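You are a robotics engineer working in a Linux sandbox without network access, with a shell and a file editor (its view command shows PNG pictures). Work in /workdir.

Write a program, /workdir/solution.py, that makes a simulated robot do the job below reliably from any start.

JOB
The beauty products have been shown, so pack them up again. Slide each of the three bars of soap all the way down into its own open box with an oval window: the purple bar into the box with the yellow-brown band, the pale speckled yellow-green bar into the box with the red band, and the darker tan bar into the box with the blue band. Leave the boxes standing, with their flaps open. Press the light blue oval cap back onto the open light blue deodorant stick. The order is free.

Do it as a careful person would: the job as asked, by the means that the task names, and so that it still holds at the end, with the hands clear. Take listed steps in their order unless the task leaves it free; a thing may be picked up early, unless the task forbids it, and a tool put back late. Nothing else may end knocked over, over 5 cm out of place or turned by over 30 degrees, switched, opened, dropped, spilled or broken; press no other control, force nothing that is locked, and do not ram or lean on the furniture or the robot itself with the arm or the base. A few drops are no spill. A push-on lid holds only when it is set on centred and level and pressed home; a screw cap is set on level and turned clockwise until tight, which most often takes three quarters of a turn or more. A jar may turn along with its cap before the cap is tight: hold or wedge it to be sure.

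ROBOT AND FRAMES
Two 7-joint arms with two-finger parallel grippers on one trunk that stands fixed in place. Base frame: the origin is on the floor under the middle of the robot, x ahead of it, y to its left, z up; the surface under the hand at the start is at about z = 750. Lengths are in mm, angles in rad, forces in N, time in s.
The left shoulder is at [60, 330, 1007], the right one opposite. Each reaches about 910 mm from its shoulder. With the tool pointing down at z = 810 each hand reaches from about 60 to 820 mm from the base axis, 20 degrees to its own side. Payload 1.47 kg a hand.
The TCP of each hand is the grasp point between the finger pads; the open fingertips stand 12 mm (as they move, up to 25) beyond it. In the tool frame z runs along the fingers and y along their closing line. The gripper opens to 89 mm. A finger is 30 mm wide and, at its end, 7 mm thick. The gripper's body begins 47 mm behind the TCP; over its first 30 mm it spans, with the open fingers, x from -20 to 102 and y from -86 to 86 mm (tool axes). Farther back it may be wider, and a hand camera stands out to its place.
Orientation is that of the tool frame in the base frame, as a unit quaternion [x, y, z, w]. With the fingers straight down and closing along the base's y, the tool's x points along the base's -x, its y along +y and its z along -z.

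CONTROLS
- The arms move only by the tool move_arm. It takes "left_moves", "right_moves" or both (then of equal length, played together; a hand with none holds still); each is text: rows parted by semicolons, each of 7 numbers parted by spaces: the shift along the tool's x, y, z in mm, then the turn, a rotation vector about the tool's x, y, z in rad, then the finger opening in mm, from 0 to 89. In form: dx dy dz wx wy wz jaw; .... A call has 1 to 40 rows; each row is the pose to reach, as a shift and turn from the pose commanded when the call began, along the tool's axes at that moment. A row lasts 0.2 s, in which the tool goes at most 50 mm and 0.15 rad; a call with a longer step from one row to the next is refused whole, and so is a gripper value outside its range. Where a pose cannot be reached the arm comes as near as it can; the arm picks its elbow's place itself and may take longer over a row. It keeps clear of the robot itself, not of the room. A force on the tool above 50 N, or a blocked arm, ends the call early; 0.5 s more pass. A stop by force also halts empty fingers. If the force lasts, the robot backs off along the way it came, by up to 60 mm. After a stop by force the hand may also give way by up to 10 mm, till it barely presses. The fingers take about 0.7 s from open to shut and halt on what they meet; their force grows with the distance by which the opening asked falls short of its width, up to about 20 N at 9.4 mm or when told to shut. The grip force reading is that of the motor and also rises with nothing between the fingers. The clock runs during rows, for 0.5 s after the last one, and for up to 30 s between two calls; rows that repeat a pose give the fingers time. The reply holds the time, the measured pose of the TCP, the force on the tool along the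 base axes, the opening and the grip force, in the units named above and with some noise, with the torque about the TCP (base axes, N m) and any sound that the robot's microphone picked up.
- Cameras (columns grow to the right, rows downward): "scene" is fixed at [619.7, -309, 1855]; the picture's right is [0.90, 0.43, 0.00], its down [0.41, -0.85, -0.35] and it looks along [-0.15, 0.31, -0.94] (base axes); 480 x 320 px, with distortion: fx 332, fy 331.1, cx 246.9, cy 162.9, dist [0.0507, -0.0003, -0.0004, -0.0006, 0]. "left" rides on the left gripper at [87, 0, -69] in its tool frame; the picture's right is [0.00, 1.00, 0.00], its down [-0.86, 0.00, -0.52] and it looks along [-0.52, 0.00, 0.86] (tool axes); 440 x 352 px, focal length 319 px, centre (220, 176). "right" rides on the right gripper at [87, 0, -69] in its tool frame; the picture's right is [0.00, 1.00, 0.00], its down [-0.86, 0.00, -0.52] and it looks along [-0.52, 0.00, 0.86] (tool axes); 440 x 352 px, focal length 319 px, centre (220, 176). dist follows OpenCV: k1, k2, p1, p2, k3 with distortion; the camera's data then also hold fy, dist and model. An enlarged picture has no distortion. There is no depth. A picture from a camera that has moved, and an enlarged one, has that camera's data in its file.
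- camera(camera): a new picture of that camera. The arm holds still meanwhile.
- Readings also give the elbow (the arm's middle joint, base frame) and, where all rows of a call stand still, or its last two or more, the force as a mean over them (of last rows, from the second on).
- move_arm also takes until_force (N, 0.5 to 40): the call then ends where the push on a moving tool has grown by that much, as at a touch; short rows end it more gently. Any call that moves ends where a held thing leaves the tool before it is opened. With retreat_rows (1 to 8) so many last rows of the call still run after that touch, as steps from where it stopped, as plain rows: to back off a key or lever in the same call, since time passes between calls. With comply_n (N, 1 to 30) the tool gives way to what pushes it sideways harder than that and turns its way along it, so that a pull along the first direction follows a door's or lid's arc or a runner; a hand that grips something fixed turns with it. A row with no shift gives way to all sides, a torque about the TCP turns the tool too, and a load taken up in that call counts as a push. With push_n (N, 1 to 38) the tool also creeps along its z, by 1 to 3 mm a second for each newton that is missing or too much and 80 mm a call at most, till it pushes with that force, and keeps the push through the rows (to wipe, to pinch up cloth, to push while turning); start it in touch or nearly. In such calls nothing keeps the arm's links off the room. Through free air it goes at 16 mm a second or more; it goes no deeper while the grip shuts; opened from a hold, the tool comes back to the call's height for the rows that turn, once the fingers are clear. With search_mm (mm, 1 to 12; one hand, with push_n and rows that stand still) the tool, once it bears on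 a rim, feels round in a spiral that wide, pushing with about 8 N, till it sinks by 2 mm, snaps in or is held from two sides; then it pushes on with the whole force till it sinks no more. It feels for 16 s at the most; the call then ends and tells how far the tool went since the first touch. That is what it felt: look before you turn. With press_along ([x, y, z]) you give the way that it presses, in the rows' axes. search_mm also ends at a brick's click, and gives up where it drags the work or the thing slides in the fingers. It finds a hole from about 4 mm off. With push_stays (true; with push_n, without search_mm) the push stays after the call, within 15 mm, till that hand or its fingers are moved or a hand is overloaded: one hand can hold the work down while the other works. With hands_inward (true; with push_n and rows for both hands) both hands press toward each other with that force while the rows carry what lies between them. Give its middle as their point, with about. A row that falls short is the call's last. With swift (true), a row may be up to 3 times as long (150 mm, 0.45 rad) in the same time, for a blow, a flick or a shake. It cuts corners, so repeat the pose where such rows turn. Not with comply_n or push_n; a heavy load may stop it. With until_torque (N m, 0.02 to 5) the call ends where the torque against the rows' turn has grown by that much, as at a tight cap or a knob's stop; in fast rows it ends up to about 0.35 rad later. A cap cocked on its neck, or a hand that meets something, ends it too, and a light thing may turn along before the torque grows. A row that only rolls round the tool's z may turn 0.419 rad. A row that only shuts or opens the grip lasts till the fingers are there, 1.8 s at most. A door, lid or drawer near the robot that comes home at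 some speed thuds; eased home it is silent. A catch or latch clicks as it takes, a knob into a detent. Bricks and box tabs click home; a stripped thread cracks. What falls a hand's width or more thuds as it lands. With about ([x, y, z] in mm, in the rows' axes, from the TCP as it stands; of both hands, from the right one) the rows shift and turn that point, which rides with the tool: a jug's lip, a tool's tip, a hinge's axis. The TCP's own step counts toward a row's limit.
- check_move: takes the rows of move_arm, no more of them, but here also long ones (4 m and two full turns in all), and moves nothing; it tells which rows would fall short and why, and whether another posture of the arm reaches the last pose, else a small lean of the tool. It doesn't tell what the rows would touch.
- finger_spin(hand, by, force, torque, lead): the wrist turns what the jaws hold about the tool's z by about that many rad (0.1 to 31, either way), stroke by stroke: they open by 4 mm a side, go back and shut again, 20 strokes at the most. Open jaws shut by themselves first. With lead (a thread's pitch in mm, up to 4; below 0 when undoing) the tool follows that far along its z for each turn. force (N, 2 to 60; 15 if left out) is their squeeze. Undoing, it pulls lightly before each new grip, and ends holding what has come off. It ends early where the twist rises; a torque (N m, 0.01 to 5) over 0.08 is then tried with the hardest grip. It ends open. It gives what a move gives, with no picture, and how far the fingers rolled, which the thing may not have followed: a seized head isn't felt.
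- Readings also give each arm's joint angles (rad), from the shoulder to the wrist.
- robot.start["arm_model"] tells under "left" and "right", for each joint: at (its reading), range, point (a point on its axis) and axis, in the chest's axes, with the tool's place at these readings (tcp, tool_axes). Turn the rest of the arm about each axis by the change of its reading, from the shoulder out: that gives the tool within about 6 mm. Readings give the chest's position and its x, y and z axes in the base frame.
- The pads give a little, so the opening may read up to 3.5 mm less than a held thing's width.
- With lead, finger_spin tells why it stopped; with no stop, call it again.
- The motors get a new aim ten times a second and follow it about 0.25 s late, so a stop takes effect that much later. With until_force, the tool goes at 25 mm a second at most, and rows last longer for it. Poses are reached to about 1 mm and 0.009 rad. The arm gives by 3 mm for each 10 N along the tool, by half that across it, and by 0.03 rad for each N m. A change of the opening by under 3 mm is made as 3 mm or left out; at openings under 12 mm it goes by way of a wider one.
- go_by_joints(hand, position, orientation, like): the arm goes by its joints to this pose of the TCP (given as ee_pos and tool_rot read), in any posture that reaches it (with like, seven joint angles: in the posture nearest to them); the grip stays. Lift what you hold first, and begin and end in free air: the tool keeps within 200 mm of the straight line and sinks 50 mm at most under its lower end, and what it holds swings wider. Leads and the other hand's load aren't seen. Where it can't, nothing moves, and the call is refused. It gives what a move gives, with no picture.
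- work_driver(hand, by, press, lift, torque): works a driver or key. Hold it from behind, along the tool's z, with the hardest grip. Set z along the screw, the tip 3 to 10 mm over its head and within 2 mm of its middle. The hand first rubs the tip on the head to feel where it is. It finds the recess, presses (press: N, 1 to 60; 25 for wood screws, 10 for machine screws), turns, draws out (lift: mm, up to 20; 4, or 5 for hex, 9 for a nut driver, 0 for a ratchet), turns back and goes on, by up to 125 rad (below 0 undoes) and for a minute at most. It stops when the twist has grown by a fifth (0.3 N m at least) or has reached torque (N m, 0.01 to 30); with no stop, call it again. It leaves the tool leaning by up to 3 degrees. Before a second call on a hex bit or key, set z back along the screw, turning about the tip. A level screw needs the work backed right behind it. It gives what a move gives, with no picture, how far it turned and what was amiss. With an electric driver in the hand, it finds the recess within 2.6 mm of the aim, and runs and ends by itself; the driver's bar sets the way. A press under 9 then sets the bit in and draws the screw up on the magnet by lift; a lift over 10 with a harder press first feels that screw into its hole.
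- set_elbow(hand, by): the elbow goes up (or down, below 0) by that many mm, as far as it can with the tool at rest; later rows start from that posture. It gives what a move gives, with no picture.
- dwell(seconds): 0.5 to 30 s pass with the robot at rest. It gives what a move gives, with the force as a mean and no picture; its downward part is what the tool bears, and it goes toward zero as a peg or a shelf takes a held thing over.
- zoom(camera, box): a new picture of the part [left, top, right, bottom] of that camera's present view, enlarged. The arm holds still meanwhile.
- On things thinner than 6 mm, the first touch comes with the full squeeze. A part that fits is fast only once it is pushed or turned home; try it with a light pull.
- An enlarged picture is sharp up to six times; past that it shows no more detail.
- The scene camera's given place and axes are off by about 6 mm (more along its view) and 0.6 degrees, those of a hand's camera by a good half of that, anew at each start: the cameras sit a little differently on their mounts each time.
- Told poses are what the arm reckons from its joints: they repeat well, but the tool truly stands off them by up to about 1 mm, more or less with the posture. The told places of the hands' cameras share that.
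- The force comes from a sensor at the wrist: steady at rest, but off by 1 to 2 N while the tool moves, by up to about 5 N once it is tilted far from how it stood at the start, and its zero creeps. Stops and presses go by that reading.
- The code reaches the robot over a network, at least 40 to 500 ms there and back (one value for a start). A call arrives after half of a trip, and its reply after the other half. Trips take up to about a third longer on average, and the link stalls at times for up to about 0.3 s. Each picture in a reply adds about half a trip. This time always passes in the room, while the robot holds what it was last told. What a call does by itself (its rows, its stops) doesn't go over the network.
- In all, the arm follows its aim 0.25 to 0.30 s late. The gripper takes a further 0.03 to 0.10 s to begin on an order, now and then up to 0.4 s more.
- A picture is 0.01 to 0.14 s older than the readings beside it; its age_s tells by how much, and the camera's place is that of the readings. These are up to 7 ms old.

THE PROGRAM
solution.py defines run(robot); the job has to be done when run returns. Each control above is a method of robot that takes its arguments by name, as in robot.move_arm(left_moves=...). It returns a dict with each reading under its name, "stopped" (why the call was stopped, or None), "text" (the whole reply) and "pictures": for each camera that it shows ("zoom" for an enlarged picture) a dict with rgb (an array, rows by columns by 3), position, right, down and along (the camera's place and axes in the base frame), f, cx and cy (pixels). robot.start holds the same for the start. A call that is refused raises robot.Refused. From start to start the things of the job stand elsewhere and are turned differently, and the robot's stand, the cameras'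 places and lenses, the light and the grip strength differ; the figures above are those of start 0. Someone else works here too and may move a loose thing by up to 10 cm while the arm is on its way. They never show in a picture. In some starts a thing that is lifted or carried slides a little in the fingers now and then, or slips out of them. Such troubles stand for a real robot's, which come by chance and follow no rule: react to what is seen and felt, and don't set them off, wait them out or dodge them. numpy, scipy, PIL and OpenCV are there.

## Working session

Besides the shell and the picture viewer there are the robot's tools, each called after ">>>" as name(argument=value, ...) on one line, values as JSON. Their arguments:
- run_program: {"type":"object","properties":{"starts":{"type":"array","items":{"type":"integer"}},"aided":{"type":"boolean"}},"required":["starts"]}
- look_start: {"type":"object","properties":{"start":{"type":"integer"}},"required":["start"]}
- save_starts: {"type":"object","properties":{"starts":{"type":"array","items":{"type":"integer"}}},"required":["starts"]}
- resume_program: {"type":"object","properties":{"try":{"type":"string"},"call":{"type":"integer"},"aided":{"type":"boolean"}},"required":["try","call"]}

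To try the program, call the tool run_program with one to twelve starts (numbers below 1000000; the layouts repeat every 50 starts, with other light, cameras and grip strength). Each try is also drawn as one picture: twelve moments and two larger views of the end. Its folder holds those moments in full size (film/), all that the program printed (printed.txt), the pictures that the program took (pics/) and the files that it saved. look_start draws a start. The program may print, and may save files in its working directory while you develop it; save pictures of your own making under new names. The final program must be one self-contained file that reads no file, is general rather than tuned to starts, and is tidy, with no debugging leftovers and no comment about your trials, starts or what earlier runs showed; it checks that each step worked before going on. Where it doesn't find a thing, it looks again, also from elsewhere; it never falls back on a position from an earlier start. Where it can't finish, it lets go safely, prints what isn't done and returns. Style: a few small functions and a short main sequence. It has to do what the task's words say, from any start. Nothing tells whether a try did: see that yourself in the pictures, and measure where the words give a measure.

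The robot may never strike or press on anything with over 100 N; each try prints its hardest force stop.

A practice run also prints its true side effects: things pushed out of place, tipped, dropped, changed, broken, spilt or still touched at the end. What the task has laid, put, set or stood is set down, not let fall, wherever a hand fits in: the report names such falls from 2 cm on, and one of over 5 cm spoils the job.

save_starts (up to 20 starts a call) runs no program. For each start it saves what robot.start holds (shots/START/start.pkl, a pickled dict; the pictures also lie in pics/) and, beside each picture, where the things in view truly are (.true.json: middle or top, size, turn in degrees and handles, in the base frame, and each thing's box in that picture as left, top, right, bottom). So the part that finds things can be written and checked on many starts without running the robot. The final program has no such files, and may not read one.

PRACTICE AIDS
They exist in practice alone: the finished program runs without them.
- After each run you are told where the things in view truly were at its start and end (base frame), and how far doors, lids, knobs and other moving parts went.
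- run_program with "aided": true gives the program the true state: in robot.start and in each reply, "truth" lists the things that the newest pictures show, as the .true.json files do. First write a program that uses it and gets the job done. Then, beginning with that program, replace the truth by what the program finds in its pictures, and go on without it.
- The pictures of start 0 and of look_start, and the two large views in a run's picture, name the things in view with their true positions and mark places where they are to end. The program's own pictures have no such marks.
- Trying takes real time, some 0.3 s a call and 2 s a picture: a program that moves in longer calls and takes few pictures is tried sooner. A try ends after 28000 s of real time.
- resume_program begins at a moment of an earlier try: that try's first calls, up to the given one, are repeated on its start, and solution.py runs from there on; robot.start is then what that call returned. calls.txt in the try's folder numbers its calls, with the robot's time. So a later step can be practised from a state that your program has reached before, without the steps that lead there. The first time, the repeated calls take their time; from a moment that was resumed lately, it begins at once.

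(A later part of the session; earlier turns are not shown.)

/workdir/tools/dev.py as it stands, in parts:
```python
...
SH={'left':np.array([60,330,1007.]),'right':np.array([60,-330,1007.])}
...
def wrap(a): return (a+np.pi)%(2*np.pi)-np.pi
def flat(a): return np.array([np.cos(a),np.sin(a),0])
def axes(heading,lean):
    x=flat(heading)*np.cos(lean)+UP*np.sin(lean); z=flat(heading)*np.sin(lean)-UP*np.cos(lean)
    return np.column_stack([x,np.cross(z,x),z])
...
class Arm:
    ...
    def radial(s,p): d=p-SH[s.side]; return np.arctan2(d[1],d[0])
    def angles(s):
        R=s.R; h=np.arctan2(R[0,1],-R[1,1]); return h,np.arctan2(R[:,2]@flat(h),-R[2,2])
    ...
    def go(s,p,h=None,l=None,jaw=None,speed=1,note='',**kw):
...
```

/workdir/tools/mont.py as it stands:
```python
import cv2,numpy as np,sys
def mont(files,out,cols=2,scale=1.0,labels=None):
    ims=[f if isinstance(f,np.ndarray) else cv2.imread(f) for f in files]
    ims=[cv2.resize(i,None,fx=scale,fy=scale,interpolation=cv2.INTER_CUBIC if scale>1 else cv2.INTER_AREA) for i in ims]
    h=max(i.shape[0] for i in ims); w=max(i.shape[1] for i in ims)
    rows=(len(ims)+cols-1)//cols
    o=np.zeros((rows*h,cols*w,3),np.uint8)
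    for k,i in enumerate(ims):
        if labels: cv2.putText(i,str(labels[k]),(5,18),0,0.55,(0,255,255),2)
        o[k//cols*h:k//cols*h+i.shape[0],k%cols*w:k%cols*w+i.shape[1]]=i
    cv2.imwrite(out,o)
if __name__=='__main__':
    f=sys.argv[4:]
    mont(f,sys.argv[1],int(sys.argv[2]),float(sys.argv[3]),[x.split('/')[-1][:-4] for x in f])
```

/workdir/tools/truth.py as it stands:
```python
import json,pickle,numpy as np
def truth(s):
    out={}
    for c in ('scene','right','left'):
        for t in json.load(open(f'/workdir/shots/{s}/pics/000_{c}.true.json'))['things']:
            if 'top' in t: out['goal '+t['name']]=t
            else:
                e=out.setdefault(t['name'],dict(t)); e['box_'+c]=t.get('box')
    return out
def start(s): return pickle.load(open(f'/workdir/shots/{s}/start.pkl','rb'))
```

>>> run_program(starts=[120,127,115,102], aided=true)

```text
start 120: the program ran to its end; ended at 4 s after 13 calls; force stops 0; side effects: none; picture: runs/007_start120/film.png
truly, at the start (base frame, mm): lavender soap middle [845.0, 457.0, 778.0], turned -139.0 degrees; lavender soap box top [582.0, 491.0, 752.0], turned -99.0 degrees; mint soap middle [834.0, 602.0, 778.0], turned 139.0 degrees; mint soap box top [409.0, 450.0, 752.0], turned 98.0 degrees; oatmeal soap middle [879.0, 16.0, 778.0], turned 28.0 degrees; oatmeal soap box top [733.0, 460.0, 752.0], turned -111.0 degrees; deodorant stick middle [237.0, 218.0, 802.0], turned -54.0 degrees; foundation cap middle [463.0, 111.0, 820.0], turned 99.0 degrees; primer tube middle [462.0, 69.0, 804.0], turned -79.0 degrees; lipstick cap middle [418.0, 14.0, 797.0], turned 93.0 degrees; body butter jar lid middle [583.0, 90.0, 808.0], turned 104.0 degrees; foundation bottle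 middle [463.0, 111.0, 788.0], turned 99.0 degrees; oil dropper middle [450.0, 191.0, 802.0], turned 104.0 degrees; face oil box flap middle [422.0, 229.0, 844.0], turned to -0.0 degrees (shut 0.0, open 160.0); lipstick middle [418.0, 14.0, 781.0], turned 93.0 degrees; primer cap middle [463.0, 69.0, 762.0], turned -79.0 degrees
truly, at the end (base frame, mm): lavender soap middle [845.0, 457.0, 778.0], turned -139.0 degrees; lavender soap box top [582.0, 491.0, 752.0], turned -99.0 degrees; mint soap middle [834.0, 602.0, 778.0], turned 139.0 degrees; mint soap box top [409.0, 450.0, 752.0], turned 98.0 degrees; oatmeal soap middle [879.0, 16.0, 778.0], turned 28.0 degrees; oatmeal soap box top [733.0, 460.0, 752.0], turned -111.0 degrees; deodorant stick middle [237.0, 218.0, 802.0], turned -54.0 degrees; mirror head middle [465.0, -420.0, 950.0], turned to 0.0 degrees (shut 0.0, open 35.0); mint soap box flap middle [378.0, 446.0, 823.0], turned to 160.0 degrees (shut 0.0, open 160.0); face oil box flap middle [422.0, 229.0, 844.0], turned to -0.0 degrees (shut 0.0, open 160.0); face sponge box flap middle [515.0, 597.0, 854.0], turned to -0.0 degrees (shut 0.0, open 160.0); mint soap box middle [409.0, 450.0, 783.0], turned 98.0 degrees; body brush middle [305.0, 410.0, 773.0], turned 96.0 degrees; makeup mirror middle [465.0, -420.0, 850.0], turned 110.0 degrees; lavender soap box flap middle [613.0, 486.0, 823.0], turned to 160.0 degrees (shut 0.0, open 160.0); makeup practice pad middle [295.0, -380.0, 766.0], turned 90.0 degrees
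truly, parts that move: face oil box flap turns from 0 (shut) to 160 (open) degrees: -0 at the start, -0 to -0 on the way, -0 at the end; mint soap box flap turns from 0 (shut) to 160 (open) degrees: 160 at the start, 160 to 160 on the way, 160 at the end; face sponge box flap turns from 0 (shut) to 160 (open) degrees: -0 at the start, -0 to -0 on the way, -0 at the end; lavender soap box flap turns from 0 (shut) to 160 (open) degrees: 160 at the start, 160 to 160 on the way, 160 at the end; face brush head turns from 0 (shut) to 360 (open) degrees: 0 at the start, 0 to 0 on the way, 0 at the end; mirror head turns from 0 (shut) to 35 (open) degrees: 0 at the start, 0 to 0 on the way, 0 at the end
clock: 2.8
left_ee_pos: [388.0, 418.0, 1170.0]
left_tool_rot: [0.968, 0.128, 0.214, -0.029]
left_contact_force: [-0.1, 0.1, 0.0]
left_moment: [-0.01, -0.02, -0.01]
left_gripper_width: 88.8
left_grasp_force: 0.1
left_joint angles: [-0.108, -0.778, -0.087, 2.251, -0.101, 1.234, 0.091]
left_elbow: [-108.0, 316.1, 1252.1]
right_ee_pos: [388.1, -418.4, 1169.8]
right_tool_rot: [0.968, -0.127, 0.217, 0.027]
right_contact_force: [-0.4, 0.2, -0.3]
right_moment: [-0.02, -0.08, -0.01]
right_gripper_width: 88.8
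right_grasp_force: 0.0
right_joint angles: [-0.236, -0.777, -0.017, 2.257, -0.016, 1.222, 0.012]
right_elbow: [-103.8, -292.1, 1252.8]
left joints allow a turn about the tool's z of: [4.014, -4.014]
right joints allow a turn about the tool's z of: [4.014, -4.014]
chest position: [-0.3, 0.2, 1007.0]
chest axes: [[1.0, -0.0001, 0.0001], [0.0001, 1.0, 0.0], [-0.0001, 0.0, 1.0]]

start 127: the program ran to its end; ended at 7 s after 13 calls; force stops 0; side effects: none; picture: runs/007_start127/film.png
truly, at the start (base frame, mm): lavender soap middle [480.0, 191.0, 778.0], turned 79.0 degrees; lavender soap box top [570.0, -204.0, 752.0], turned -3.0 degrees; mint soap middle [356.0, -387.0, 778.0], turned -121.0 degrees; mint soap box top [759.0, -40.0, 752.0], turned -118.0 degrees; oatmeal soap middle [358.0, 279.0, 778.0], turned -23.0 degrees; oatmeal soap box top [631.0, 92.0, 752.0], turned -56.0 degrees; deodorant stick middle [925.0, 231.0, 802.0], turned 145.0 degrees; deodorant cap middle [570.0, 190.0, 767.0], turned -90.0 degrees; oatmeal soap box flap middle [657.0, 109.0, 823.0], turned to 160.0 degrees (shut 0.0, open 160.0); lavender soap box flap middle [572.0, -173.0, 823.0], turned to 160.0 degrees (shut 0.0, open 160.0); oatmeal soap box middle [631.0, 92.0, 783.0], turned -56.0 degrees; body butter jar lid middle [717.0, 260.0, 808.0], turned -76.0 degrees; lavender soap box middle [570.0, -204.0, 783.0], turned -3.0 degrees; body butter jar middle [717.0, 260.0, 780.0], turned -76.0 degrees; perfume vial middle [621.0, -257.0, 758.0], turned -93.0 degrees
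truly, at the end (base frame, mm): lavender soap middle [480.0, 191.0, 778.0], turned 79.0 degrees; lavender soap box top [570.0, -204.0, 752.0], turned -3.0 degrees; mint soap middle [356.0, -387.0, 778.0], turned -121.0 degrees; mint soap box top [759.0, -40.0, 752.0], turned -118.0 degrees; oatmeal soap middle [358.0, 279.0, 778.0], turned -23.0 degrees; oatmeal soap box top [631.0, 92.0, 752.0], turned -56.0 degrees; deodorant stick middle [925.0, 231.0, 802.0], turned 145.0 degrees; yellow cage lid middle [645.0, -448.0, 835.0], turned to -0.0 degrees (shut 0.0, open 105.0)
truly, parts that move: oatmeal soap box flap turns from 0 (shut) to 160 (open) degrees: 160 at the start, 160 to 160 on the way, 160 at the end; lavender soap box flap turns from 0 (shut) to 160 (open) degrees: 160 at the start, 160 to 160 on the way, 160 at the end; yellow cage hook turns from 0 (shut) to 80 (open) degrees: -0 at the start, -0 to -0 on the way, -0 at the end; yellow cage lid turns from 0 (shut) to 105 (open) degrees: -0 at the start, -0 to -0 on the way, -0 at the end
clock: 2.8
left_ee_pos: [388.3, 417.9, 1169.8]
left_tool_rot: [0.967, 0.127, 0.218, -0.029]
left_contact_force: [-0.2, -0.1, 0.3]
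left_moment: [0.0, -0.01, 0.0]
left_gripper_width: 88.8
left_grasp_force: 0.2
left_joint angles: [0.058, -0.799, -0.182, 2.255, -0.209, 1.241, 0.187]
left_elbow: [-113.0, 349.1, 1248.1]
right_ee_pos: [388.8, -418.3, 1170.2]
right_tool_rot: [0.968, -0.129, 0.215, 0.028]
right_contact_force: [-0.2, 0.3, 0.4]
right_moment: [-0.04, -0.01, -0.01]
right_gripper_width: 88.8
right_grasp_force: 0.2
right_joint angles: [-0.096, -0.778, -0.096, 2.251, -0.108, 1.229, 0.099]
right_elbow: [-108.1, -318.9, 1252.2]
left joints allow a turn about the tool's z of: [4.014, -4.014]
right joints allow a turn about the tool's z of: [4.014, -4.014]
chest position: [0.0, -0.2, 1007.1]
chest axes: [[1.0, 0.0, 0.0], [0.0, 1.0, 0.0], [0.0, 0.0, 1.0]]

start 115: the program ran to its end; ended at 9 s after 13 calls; force stops 0; side effects: none; picture: runs/007_start115/film.png
truly, at the start (base frame, mm): lavender soap middle [332.0, -18.0, 778.0], turned 130.0 degrees; lavender soap box top [598.0, -127.0, 752.0], turned -110.0 degrees; mint soap middle [252.0, -147.0, 778.0], turned 127.0 degrees; mint soap box top [425.0, -39.0, 752.0], turned -128.0 degrees; oatmeal soap middle [330.0, 319.0, 778.0], turned 66.0 degrees; oatmeal soap box top [598.0, 112.0, 752.0], turned 29.0 degrees; deodorant stick middle [708.0, -75.0, 802.0], turned 124.0 degrees; mint soap box flap middle [449.0, -58.0, 823.0], turned to 160.0 degrees (shut 0.0, open 160.0); deodorant cap middle [470.0, 190.0, 767.0], turned -90.0 degrees; oatmeal soap box flap middle [583.0, 139.0, 823.0], turned to 160.0 degrees (shut 0.0, open 160.0); mint soap box middle [425.0, -39.0, 783.0], turned -128.0 degrees; lavender soap box flap middle [627.0, -137.0, 823.0], turned to 160.0 degrees (shut 0.0, open 160.0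); body butter jar lid middle [617.0, 260.0, 808.0], turned -76.0 degrees; lavender soap box middle [598.0, -127.0, 783.0], turned -110.0 degrees; perfume vial middle [521.0, -257.0, 758.0], turned -93.0 degrees; oatmeal soap box middle [598.0, 112.0, 783.0], turned 29.0 degrees
truly, at the end (base frame, mm): lavender soap middle [332.0, -18.0, 778.0], turned 130.0 degrees; lavender soap box top [598.0, -127.0, 752.0], turned -110.0 degrees; mint soap middle [252.0, -147.0, 778.0], turned 127.0 degrees; oatmeal soap middle [330.0, 319.0, 778.0], turned 66.0 degrees; oatmeal soap box top [598.0, 112.0, 752.0], turned 29.0 degrees; deodorant stick middle [708.0, -75.0, 802.0], turned 124.0 degrees; yellow cage lid middle [545.0, -448.0, 835.0], turned to -0.0 degrees (shut 0.0, open 105.0); yellow cage hook middle [506.0, -444.0, 813.0], turned to -0.0 degrees (shut 0.0, open 80.0); silk hydrangea bunch middle [682.0, -519.0, 876.0], turned -90.0 degrees; black cage lid middle [575.0, -550.0, 844.0], turned to -0.0 degrees (shut 0.0, open 105.0); black cage hook middle [536.0, -560.0, 828.0], turned to -0.0 degrees (shut 0.0, open 80.0); hand cream sample middle [553.0, -450.0, 781.0], turned -82.0 degrees; eye cream sample middle [531.0, -466.0, 771.0], turned -102.0 degrees; yellow wire cage middle [545.0, -448.0, 782.0], turned -92.0 degrees; lip cream sample middle [540.0, -428.0, 768.0], turned -122.0 degrees; perfume vial middle [524.0, -370.0, 758.0], turned -95.0 degrees
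truly, parts that move: mint soap box flap turns from 0 (shut) to 160 (open) degrees: 160 at the start, 160 to 160 on the way, 160 at the end; oatmeal soap box flap turns from 0 (shut) to 160 (open) degrees: 160 at the start, 160 to 160 on the way, 160 at the end; lavender soap box flap turns from 0 (shut) to 160 (open) degrees: 160 at the start, 160 to 160 on the way, 160 at the end; yellow cage lid turns from 0 (shut) to 105 (open) degrees: -0 at the start, -0 to -0 on the way, -0 at the end; black cage lid turns from 0 (shut) to 105 (open) degrees: -0 at the start, -0 to -0 on the way, -0 at the end; perfume sample box flap turns from 0 (shut) to 160 (open) degrees: 0 at the start, 0 to 0 on the way, 0 at the end; yellow cage hook turns from 0 (shut) to 80 (open) degrees: -0 at the start, -0 to -0 on the way, -0 at the end; black cage hook turns from 0 (shut) to 80 (open) degrees: -0 at the start, -0 to -0 on the way, -0 at the end
clock: 2.9
left_ee_pos: [388.3, 418.4, 1170.0]
left_tool_rot: [0.968, 0.129, 0.214, -0.026]
left_contact_force: [-0.3, 0.1, -0.1]
left_moment: [-0.01, -0.04, -0.03]
left_gripper_width: 88.7
left_grasp_force: 0.0
left_joint angles: [-0.302, -0.773, 0.021, 2.253, 0.028, 1.227, -0.021]
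left_elbow: [-98.8, 279.2, 1253.0]
right_ee_pos: [388.2, -418.8, 1170.2]
right_tool_rot: [0.967, -0.13, 0.216, 0.027]
right_contact_force: [1.5, 0.1, 0.3]
right_moment: [0.01, 0.24, -0.05]
right_gripper_width: 88.7
right_grasp_force: 0.0
right_joint angles: [0.154, -0.808, -0.236, 2.246, -0.271, 1.262, 0.246]
right_elbow: [-112.8, -368.8, 1245.9]
left joints allow a turn about the tool's z of: [4.014, -4.014]
right joints allow a turn about the tool's z of: [4.014, -4.014]
chest position: [-0.1, -0.0, 1007.1]
chest axes: [[1.0, 0.0, 0.0], [0.0, 1.0, -0.0001], [0.0, 0.0001, 1.0]]

start 102: the program ran to its end; ended at 5 s after 13 calls; force stops 0; side effects: none; picture: runs/007_start102/film.png
truly, at the start (base frame, mm): lavender soap middle [259.0, -61.0, 778.0], turned -104.0 degrees; lavender soap box top [715.0, -34.0, 752.0], turned 169.0 degrees; mint soap middle [333.0, -90.0, 778.0], turned 99.0 degrees; mint soap box top [596.0, -175.0, 752.0], turned 136.0 degrees; oatmeal soap middle [470.0, -91.0, 778.0], turned 107.0 degrees; oatmeal soap box top [526.0, 90.0, 752.0], turned -80.0 degrees; deodorant stick middle [778.0, -91.0, 802.0], turned -6.0 degrees; oatmeal soap box flap middle [557.0, 95.0, 823.0], turned to 160.0 degrees (shut 0.0, open 160.0); oatmeal soap box middle [526.0, 90.0, 783.0], turned -80.0 degrees; deodorant cap middle [520.0, 190.0, 767.0], turned -90.0 degrees; body butter jar lid middle [667.0, 260.0, 808.0], turned -76.0 degrees; mint soap box flap middle [574.0, -197.0, 823.0], turned to 160.0 degrees (shut 0.0, open 160.0); body butter jar middle [667.0, 260.0, 780.0], turned -76.0 degrees; mint soap box middle [596.0, -175.0, 783.0], turned 136.0 degrees; perfume vial middle [571.0, -257.0, 758.0],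 turned -93.0 degrees; lavender soap box flap middle [709.0, -64.0, 823.0], turned to 160.0 degrees (shut 0.0, open 160.0)
truly, at the end (base frame, mm): lavender soap middle [259.0, -61.0, 778.0], turned -104.0 degrees; lavender soap box top [715.0, -34.0, 752.0], turned 169.0 degrees; mint soap middle [333.0, -90.0, 778.0], turned 99.0 degrees; mint soap box top [596.0, -175.0, 752.0], turned 136.0 degrees; oatmeal soap middle [470.0, -91.0, 778.0], turned 107.0 degrees; oatmeal soap box top [526.0, 90.0, 752.0], turned -80.0 degrees; deodorant stick middle [778.0, -91.0, 802.0], turned -6.0 degrees; yellow cage lid middle [595.0, -448.0, 835.0], turned to -0.0 degrees (shut 0.0, open 105.0); black cage lid middle [625.0, -550.0, 844.0], turned to -0.0 degrees (shut 0.0, open 105.0); eye cream sample middle [581.0, -466.0, 771.0], turned -102.0 degrees; hand cream sample middle [603.0, -450.0, 781.0], turned -82.0 degrees; yellow wire cage middle [595.0, -448.0, 782.0], turned -92.0 degrees
truly, parts that move: oatmeal soap box flap turns from 0 (shut) to 160 (open) degrees: 160 at the start, 160 to 160 on the way, 160 at the end; mint soap box flap turns from 0 (shut) to 160 (open) degrees: 160 at the start, 160 to 160 on the way, 160 at the end; lavender soap box flap turns from 0 (shut) to 160 (open) degrees: 160 at the start, 160 to 160 on the way, 160 at the end; yellow cage lid turns from 0 (shut) to 105 (open) degrees: -0 at the start, -0 to -0 on the way, -0 at the end; yellow cage hook turns from 0 (shut) to 80 (open) degrees: -0 at the start, -0 to -0 on the way, -0 at the end; black cage lid turns from 0 (shut) to 105 (open) degrees: -0 at the start, -0 to -0 on the way, -0 at the end
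clock: 2.8
left_ee_pos: [388.8, 417.5, 1170.6]
left_tool_rot: [0.968, 0.128, 0.214, -0.029]
left_contact_force: [1.4, -0.3, 0.7]
left_moment: [0.03, 0.22, 0.04]
left_gripper_width: 88.8
left_grasp_force: 0.0
left_joint angles: [-0.251, -0.771, -0.003, 2.25, -0.009, 1.229, 0.01]
left_elbow: [-100.9, 289.0, 1254.0]
right_ee_pos: [387.9, -418.0, 1170.2]
right_tool_rot: [0.967, -0.13, 0.215, 0.029]
right_contact_force: [-0.4, 0.1, 0.0]
right_moment: [-0.02, -0.04, 0.0]
right_gripper_width: 88.8
right_grasp_force: 0.1
right_joint angles: [0.143, -0.808, -0.225, 2.246, -0.267, 1.262, 0.244]
right_elbow: [-112.9, -367.0, 1247.1]
left joints allow a turn about the tool's z of: [4.014, -4.014]
right joints allow a turn about the tool's z of: [4.014, -4.014]
chest position: [-0.0, -0.0, 1007.0]
chest axes: [[1.0, 0.0, 0.0001], [0.0, 1.0, 0.0], [-0.0001, 0.0, 1.0]]
```

```bash
cd /workdir; ls runs; ls -la --time-style=full-iso runs/*start1[012]?/survey.pkl;  grep -v -e moment -e chest -e force runs/*_start120/printed.txt
```

```text
002_start1
005_start0
006_start0
007_start102
007_start115
007_start120
007_start127
-rw-r--r-- 1 agent agent 5570885 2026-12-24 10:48:39.943263949 +0000 runs/007_start102/survey.pkl
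-rw-r--r-- 1 agent agent 5578148 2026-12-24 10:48:50.821878427 +0000 runs/007_start115/survey.pkl
-rw-r--r-- 1 agent agent 5581783 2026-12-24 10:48:34.309879169 +0000 runs/007_start120/survey.pkl
-rw-r--r-- 1 agent agent 5562300 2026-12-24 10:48:42.297878810 +0000 runs/007_start127/survey.pkl
clock: 2.8
left_ee_pos: [388.0, 418.0, 1170.0]
left_tool_rot: [0.968, 0.128, 0.214, -0.029]
left_gripper_width: 88.8
left_joint angles: [-0.108, -0.778, -0.087, 2.251, -0.101, 1.234, 0.091]
left_elbow: [-108.0, 316.1, 1252.1]
right_ee_pos: [388.1, -418.4, 1169.8]
right_tool_rot: [0.968, -0.127, 0.217, 0.027]
right_gripper_width: 88.8
right_joint angles: [-0.236, -0.777, -0.017, 2.257, -0.016, 1.222, 0.012]
right_elbow: [-103.8, -292.1, 1252.8]
left joints allow a turn about the tool's z of: [4.014, -4.014]
right joints allow a turn about the tool's z of: [4.014, -4.014]
```

```bash
cd /workdir
cat > /tmp/m.py <<'E'
import pickle,glob,cv2,numpy as np,sys
sys.path.insert(0,'/workdir/tools')
from mont import mont
ims=[]
for f in sorted(glob.glob('/workdir/runs/007*/survey.pkl')):
    d=pickle.load(open(f,'rb')); s=d['scene']; k=2.9
    F=s['f']*k; W,H=int(480*k),int(320*k); big=np.zeros((H,W,3),np.uint8)
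    ref=cv2.resize(s['rgb'],(W,H))
    g=[]
    for t in d['tiles']:
        a=F/t['f']; M=np.array([[a,0,s['cx']*k-a*t['cx']],[0,a,s['cy']*k-a*t['cy']]])
        m=cv2.warpAffine(np.ones(t['rgb'].shape[:2],np.uint8),M,(W,H),flags=cv2.INTER_NEAREST)>0
        cv2.warpAffine(t['rgb'],M,(W,H),big,borderMode=cv2.BORDER_TRANSPARENT)
        g.append(np.median(big[m].mean(-1))/np.median(ref[m].mean(-1)))
    print(f,np.round(g,2),[round(t['f']/s['f'],2) for t in d['tiles']], s['dist'])
    o=np.zeros((H,W+440,3),np.uint8); o[:,:W]=big; o[:352,W:]=d['left']['rgb']; o[400:752,W:]=d['right']['rgb']
    ims.append(o[...,::-1].copy())
mont([ims[1],ims[3]],'/workdir/view/a.png',1,0.9)
names={}
for f in sorted(glob.glob('/workdir/runs/007*/survey.pkl')):
    for t in pickle.load(open(f,'rb'))['truth']:
        if 'foot_top_z' in t and t['foot_top_z'][1]>825: names[t['name']]=t['foot_top_z'][1]
print(names)
E
python3 /tmp/m.py
```

```text
/workdir/runs/007_start102/survey.pkl [0.82 1.27 1.1  1.26 1.51 1.78 0.75 1.39 1.25] [2.9, 2.9, 2.9, 2.89, 2.88, 2.88, 2.9, 2.9, 2.9] [ 0.0507 -0.0003 -0.0004 -0.0006  0.    ]
/workdir/runs/007_start115/survey.pkl [0.87 1.36 1.26 0.94 2.11 1.24 1.16 1.34 1.17] [2.92, 2.91, 2.92, 2.9, 2.88, 2.89, 2.92, 2.91, 2.92] [ 0.0507 -0.0003 -0.0004 -0.0006  0.    ]
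/workdir/runs/007_start120/survey.pkl [0.92 0.72 1.55 1.03 1.94 1.32 1.04 1.01 1.33] [2.91, 2.91, 2.91, 2.89, 2.88, 2.89, 2.91, 2.91, 2.91] [ 0.0507 -0.0003 -0.0004 -0.0006  0.    ]
/workdir/runs/007_start127/survey.pkl [1.39 0.93 1.09 0.78 1.6  1.1  1.   1.69 2.08] [2.91, 2.91, 2.91, 2.89, 2.88, 2.89, 2.9, 2.91, 2.9] [ 0.0507 -0.0003 -0.0004 -0.0006  0.    ]
{'deodorant stick': 855.0, 'silk hydrangea bunch': 998.0, 'foundation cap': 834.0, 'primer tube': 852.0, 'foundation bottle': 826.0, 'oil dropper': 838.0, 'face oil box': 843.0, 'makeup mirror': 950.0}
```

View /workdir/view/a.png

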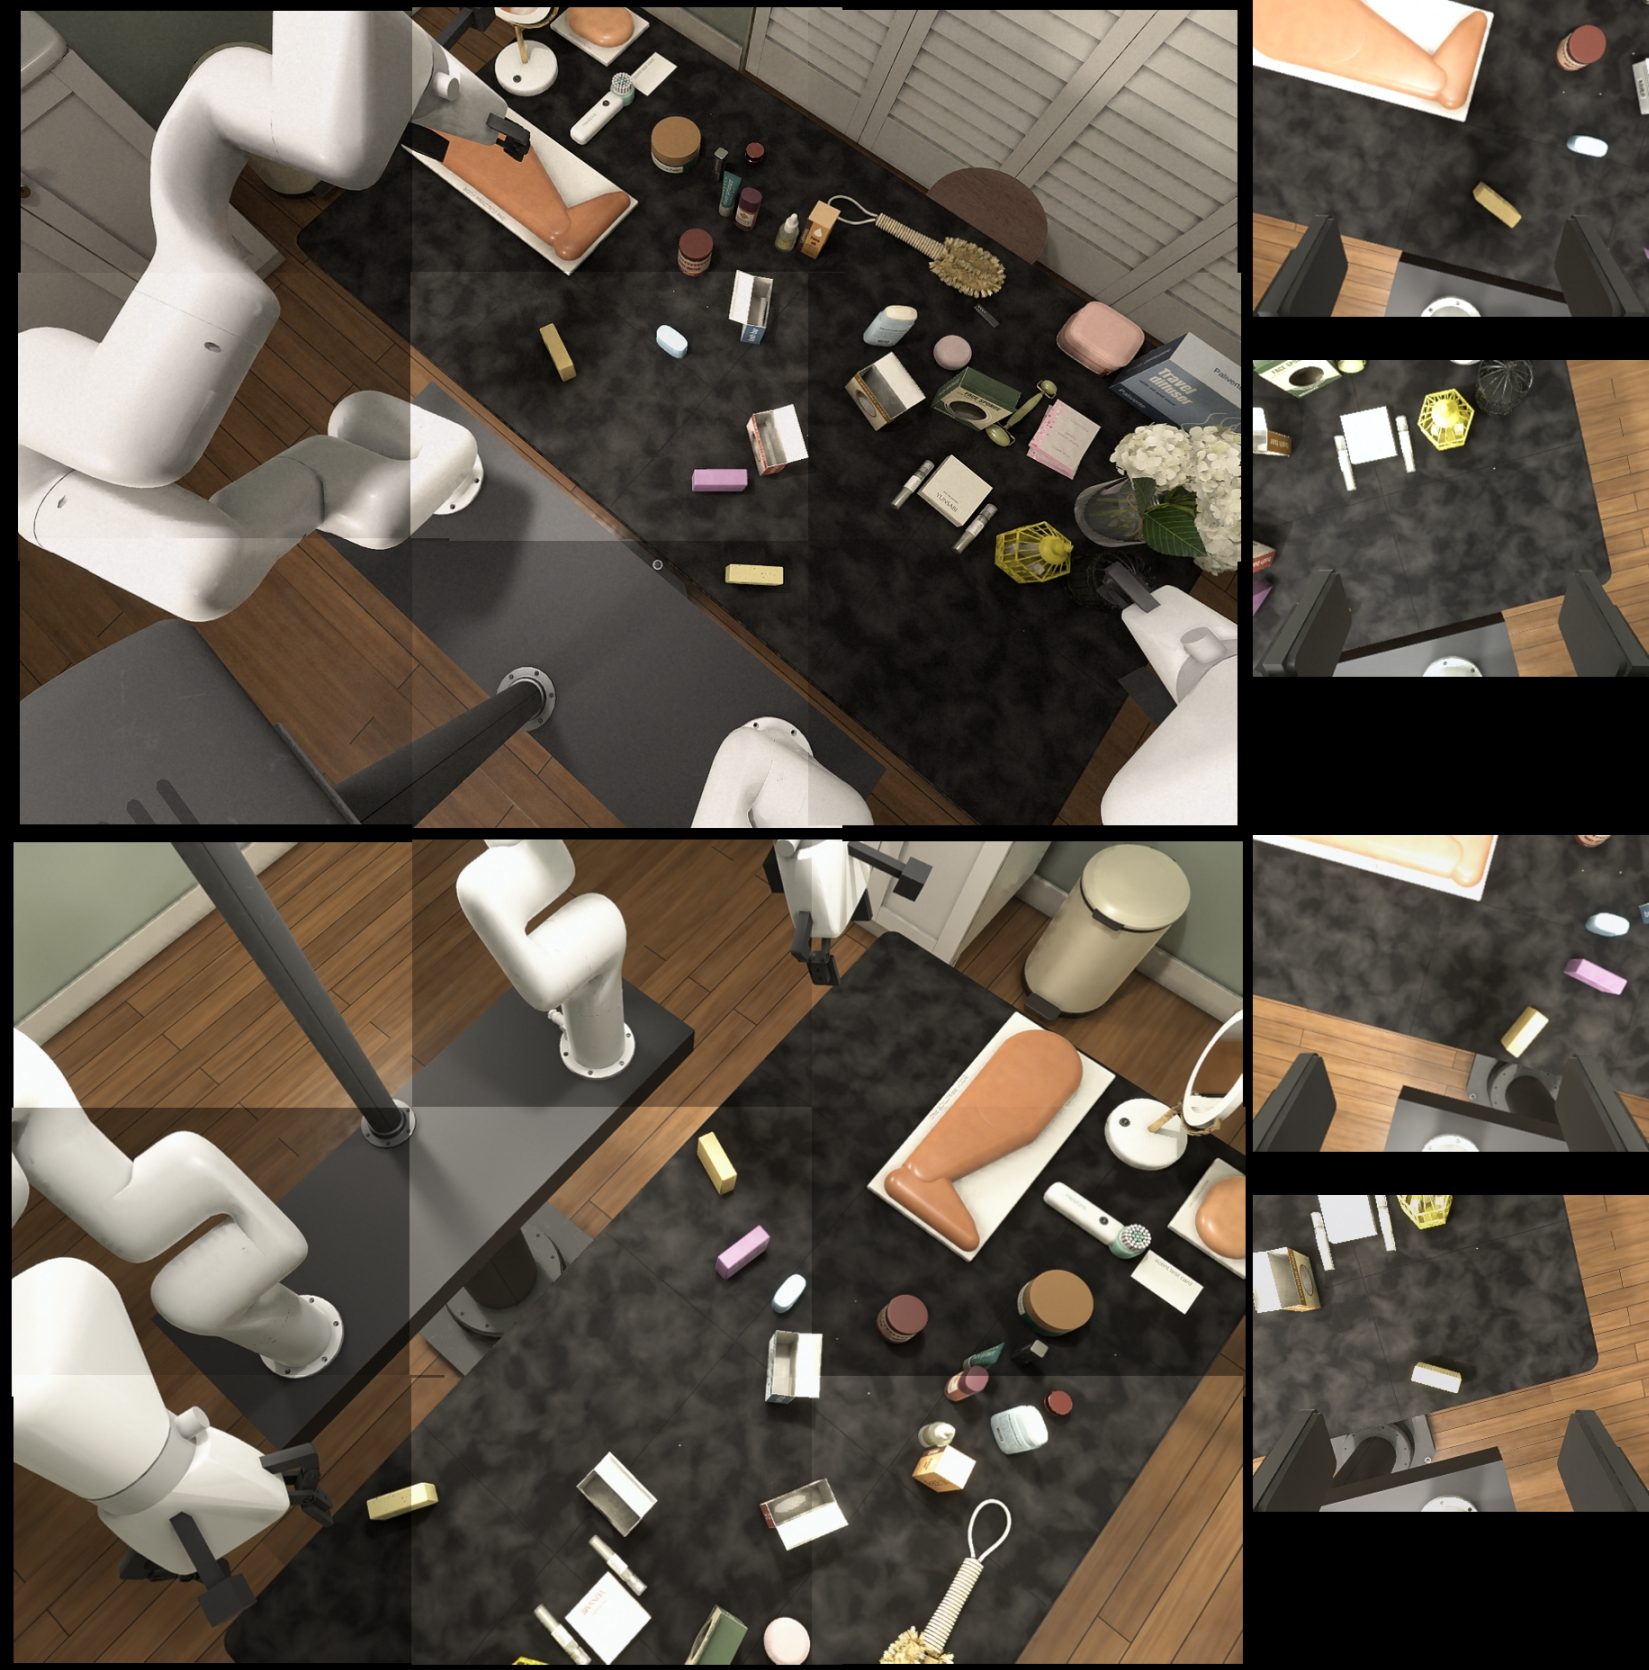

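```bash
cd /workdir; cat > /tmp/c.py <<'E'
import sys; sys.path.insert(0,'/workdir/tools')
from truth import *
from mont import mont
import cv2
def proj(v,P):
    d=np.array(P,float)-v['position']; c=np.array([d@v['right'],d@v['down'],d@v['along']]); x=c[:2]/c[2]; r=x@x
    x=x*(1+v['dist'][0]*r); return np.array([v['f']*x[0]+v['cx'],v['fy']*x[1]+v['cy']])
res={}; crops=[]
for s in range(50):
    T=truth(s); v=start(s)['pictures']['scene']; im=v['rgb']; row=[]
    for n in ['lavender soap','mint soap','oatmeal soap','deodorant cap','deodorant stick']:
        t=T.get(n)
        if not t or not t.get('box_scene'): row.append(np.zeros((60,60,3),np.uint8)); continue
        u=proj(v,[*t['centre'][:2],t['foot_top_z'][1]-8]); x,y=np.round(u).astype(int)
        row.append(cv2.resize(cv2.getRectSubPix(im,(30,30),(float(x),float(y))),(60,60),interpolation=cv2.INTER_CUBIC)[...,::-1])
        p=im[max(0,y-4):y+5,max(0,x-4):x+5].reshape(-1,3).astype(float)
        if not len(p): continue
        p=p[p.sum(1)>=np.percentile(p.sum(1),60)]; c=np.median(p,0)
        res.setdefault(n,[]).append([s,*c,np.log(c[0]/c[1]),np.log(c[2]/c[1])])
    crops.append(np.hstack(row))
mont(crops,'/workdir/view/a.png',5,1.0)
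np.set_printoptions(precision=2,suppress=True,linewidth=150)
for n,r in res.items():
    r=np.array(r); print(n,len(r)); print(np.percentile(r[:,1:],[0,5,25,50,75,95,100],axis=0).T)
print([ (v:=start(s)['pictures']['scene']).get('model') for s in range(50)].count('radial'), {tuple(start(s)['pictures']['scene']['dist']) for s in range(50)}, {tuple(sorted(start(s)['pictures']['left'])) for s in range(50)})
E
python3 /tmp/c.py
```

```text
lavender soap 50
[[ 55.    95.8  113.25 128.   142.75 168.5  211.  ]
 [ 43.    73.7   88.25 101.5  113.5  134.92 203.  ]
 [ 54.    87.9  105.   117.5  132.62 152.38 197.  ]
 [  0.01   0.18   0.22   0.24   0.26   0.28   0.31]
 [ -0.09   0.11   0.15   0.16   0.18   0.2    0.23]]
mint soap 50
[[ 96.   146.8  162.88 183.5  209.75 244.7  255.  ]
 [ 92.   133.57 154.   171.5  196.5  234.4  245.  ]
 [ 64.    92.12 107.   120.5  143.5  180.75 207.  ]
 [ -0.01   0.03   0.05   0.07   0.08   0.11   0.11]
 [ -0.42  -0.41  -0.37  -0.34  -0.32  -0.26  -0.03]]
oatmeal soap 50
[[110.   123.15 146.25 171.5  189.75 230.57 238.  ]
 [ 96.   107.15 125.88 149.   165.5  206.55 215.  ]
 [ 64.    72.    84.   101.5  119.   146.75 159.  ]
 [  0.03   0.09   0.12   0.14   0.16   0.17   0.2 ]
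 [ -0.48  -0.44  -0.41  -0.37  -0.33  -0.31  -0.1 ]]
deodorant cap 41
[[ 38.    88.   107.   137.   158.   229.   252.  ]
 [ 40.   101.   122.   154.   172.   235.   243.  ]
 [ 40.    99.   121.   156.   173.   226.   242.  ]
 [ -0.17  -0.16  -0.14  -0.12  -0.09  -0.05   0.04]
 [ -0.1   -0.04  -0.01   0.     0.01   0.05   0.06]]
deodorant stick 50
[[ 27.   170.   196.   212.5  230.   255.   255.  ]
 [ 30.   164.45 184.25 202.5  219.75 251.1  255.  ]
 [ 28.   142.   155.5  173.5  186.75 219.65 239.  ]
 [ -0.11  -0.     0.03   0.04   0.06   0.08   0.1 ]
 [ -0.2   -0.18  -0.16  -0.15  -0.14  -0.1   -0.06]]
50 {(np.float64(0.0507), np.float64(-0.0003), np.float64(-0.0004), np.float64(-0.0006), np.float64(0.0))} {('age_s', 'along', 'cx', 'cy', 'down', 'f', 'position', 'rgb', 'right')}
```

View /workdir/view/a.png

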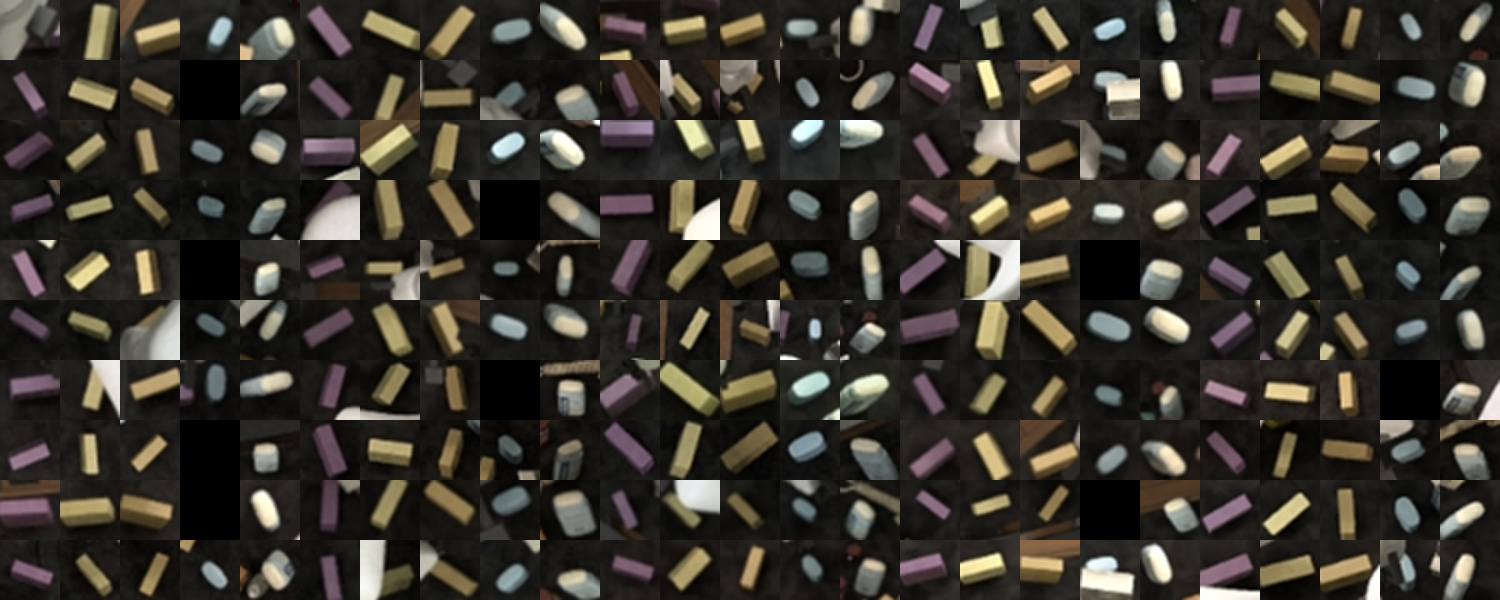

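```bash
cd /workdir
cat >> tools/dev.py <<'E'
def wd(side,p,R):
    c=p-246.7*R[:,2]-SH[side]; a=c@R[:,2]
    return np.hypot(a,np.linalg.norm(c-a*R[:,2])-76)
def viewpose(target,h,l,z,beta=0):
    R=axes(h,l); cam=R@[87,0,-69]; Hc=z+cam[2]-target[2]
    p=np.array(target,float)-flat(h)*Hc*np.tan(l-0.545+beta)-cam; p[2]=z
    return p
E
cat > solution.py <<'E'
import sys; sys.path.insert(0,'/workdir/tools')
from dev import *
import dev; dev.print=lambda *a,**k:None
D=np.radians
def park(robot,A):
    rows={}
    for a in A:
        h=np.sign(SH[a.side][1])*D(15); p=SH[a.side]+400*flat(h); p[2]=1170
        rows[a.side]=a.rows(p,h,D(25),speed=2.5).split(';')
    n=max(map(len,rows.values()))+1
    r=robot.move_arm(swift=True,**{k+'_moves':';'.join(v+[v[-1]]*(n-len(v))) for k,v in rows.items()})
    for a in A: a.r=r
def run(robot):
    A=[Arm(robot,'left'),Arm(robot,'right')]
    park(robot,A)
    out={'truth':list(robot.start['truth']),'tiles':[],'looks':[]}
    for c in ('scene','left','right'):
        z=robot.camera(camera=c); out[c]=z['pictures'][c]; out['truth']+=z['truth']
    for j in range(3):
        for i in range(3):
            x,y=i*157,j*104
            z=robot.zoom(camera='scene',box=[x,y,x+166,y+111]); out['tiles'].append(z['pictures']['zoom']); out['truth']+=z['truth']
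    T={}
    for t in out['truth']:
        if t['name'].endswith(('soap','soap box','deodorant cap','stick')):
            c=t.get('centre') or t['top']; T[t['name']]=(np.array([c[0],c[1],820 if 'stick' in t['name'] else 785]),D(t['yaw']))
    rng=np.random.default_rng(int(T['mint soap'][0][0]))
    for a in A:
        for n,(c,yaw) in T.items():
            if (c[1]>20)!=(a.side=='left'): continue
            opts=[(l+rng.uniform(0,25),yaw+k*np.pi/2,D(l)) for k in range(4) for l in range(0,66,5) if abs(wrap(yaw+k*np.pi/2-a.radial(c)))<D(100)]
            got=[]
            for _,h,l in sorted(opts):
                p=viewpose(c,h,l,905 if 'stick' not in n else 925)
                if wd(a.side,p,axes(h,l))<635 and all(abs(wrap(h-g))>0.1 for g in got) and len(got)<2 and np.hypot(*(p-SH[a.side])[:2])>230:
                    if a.p[2]>1000: a.go([*p[:2],980],h,l,speed=2,swift=True)
                    a.go(p,h,l,speed=2,swift=True); got.append(h)
                    z=robot.camera(camera=a.side); zz=robot.zoom(camera=a.side,box=[110,88,330,264]) if len(got)==1 else None
                    out['looks'].append(dict(name=n,side=a.side,p=a.p,R=a.R,view=z['pictures'][a.side],zoom=zz and zz['pictures']['zoom'],truth=z['truth']))
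                    if np.linalg.norm(a.p-p)>3: print('short',n,np.round(a.p-p),a.r['text'][-200:])
        a.go(a.p+[0,0,40]-40*flat(a.radial(a.p)),*a.angles())
        park(robot,A)
    pickle.dump(out,open('survey.pkl','wb'))
E
```

```text
(no output)
```

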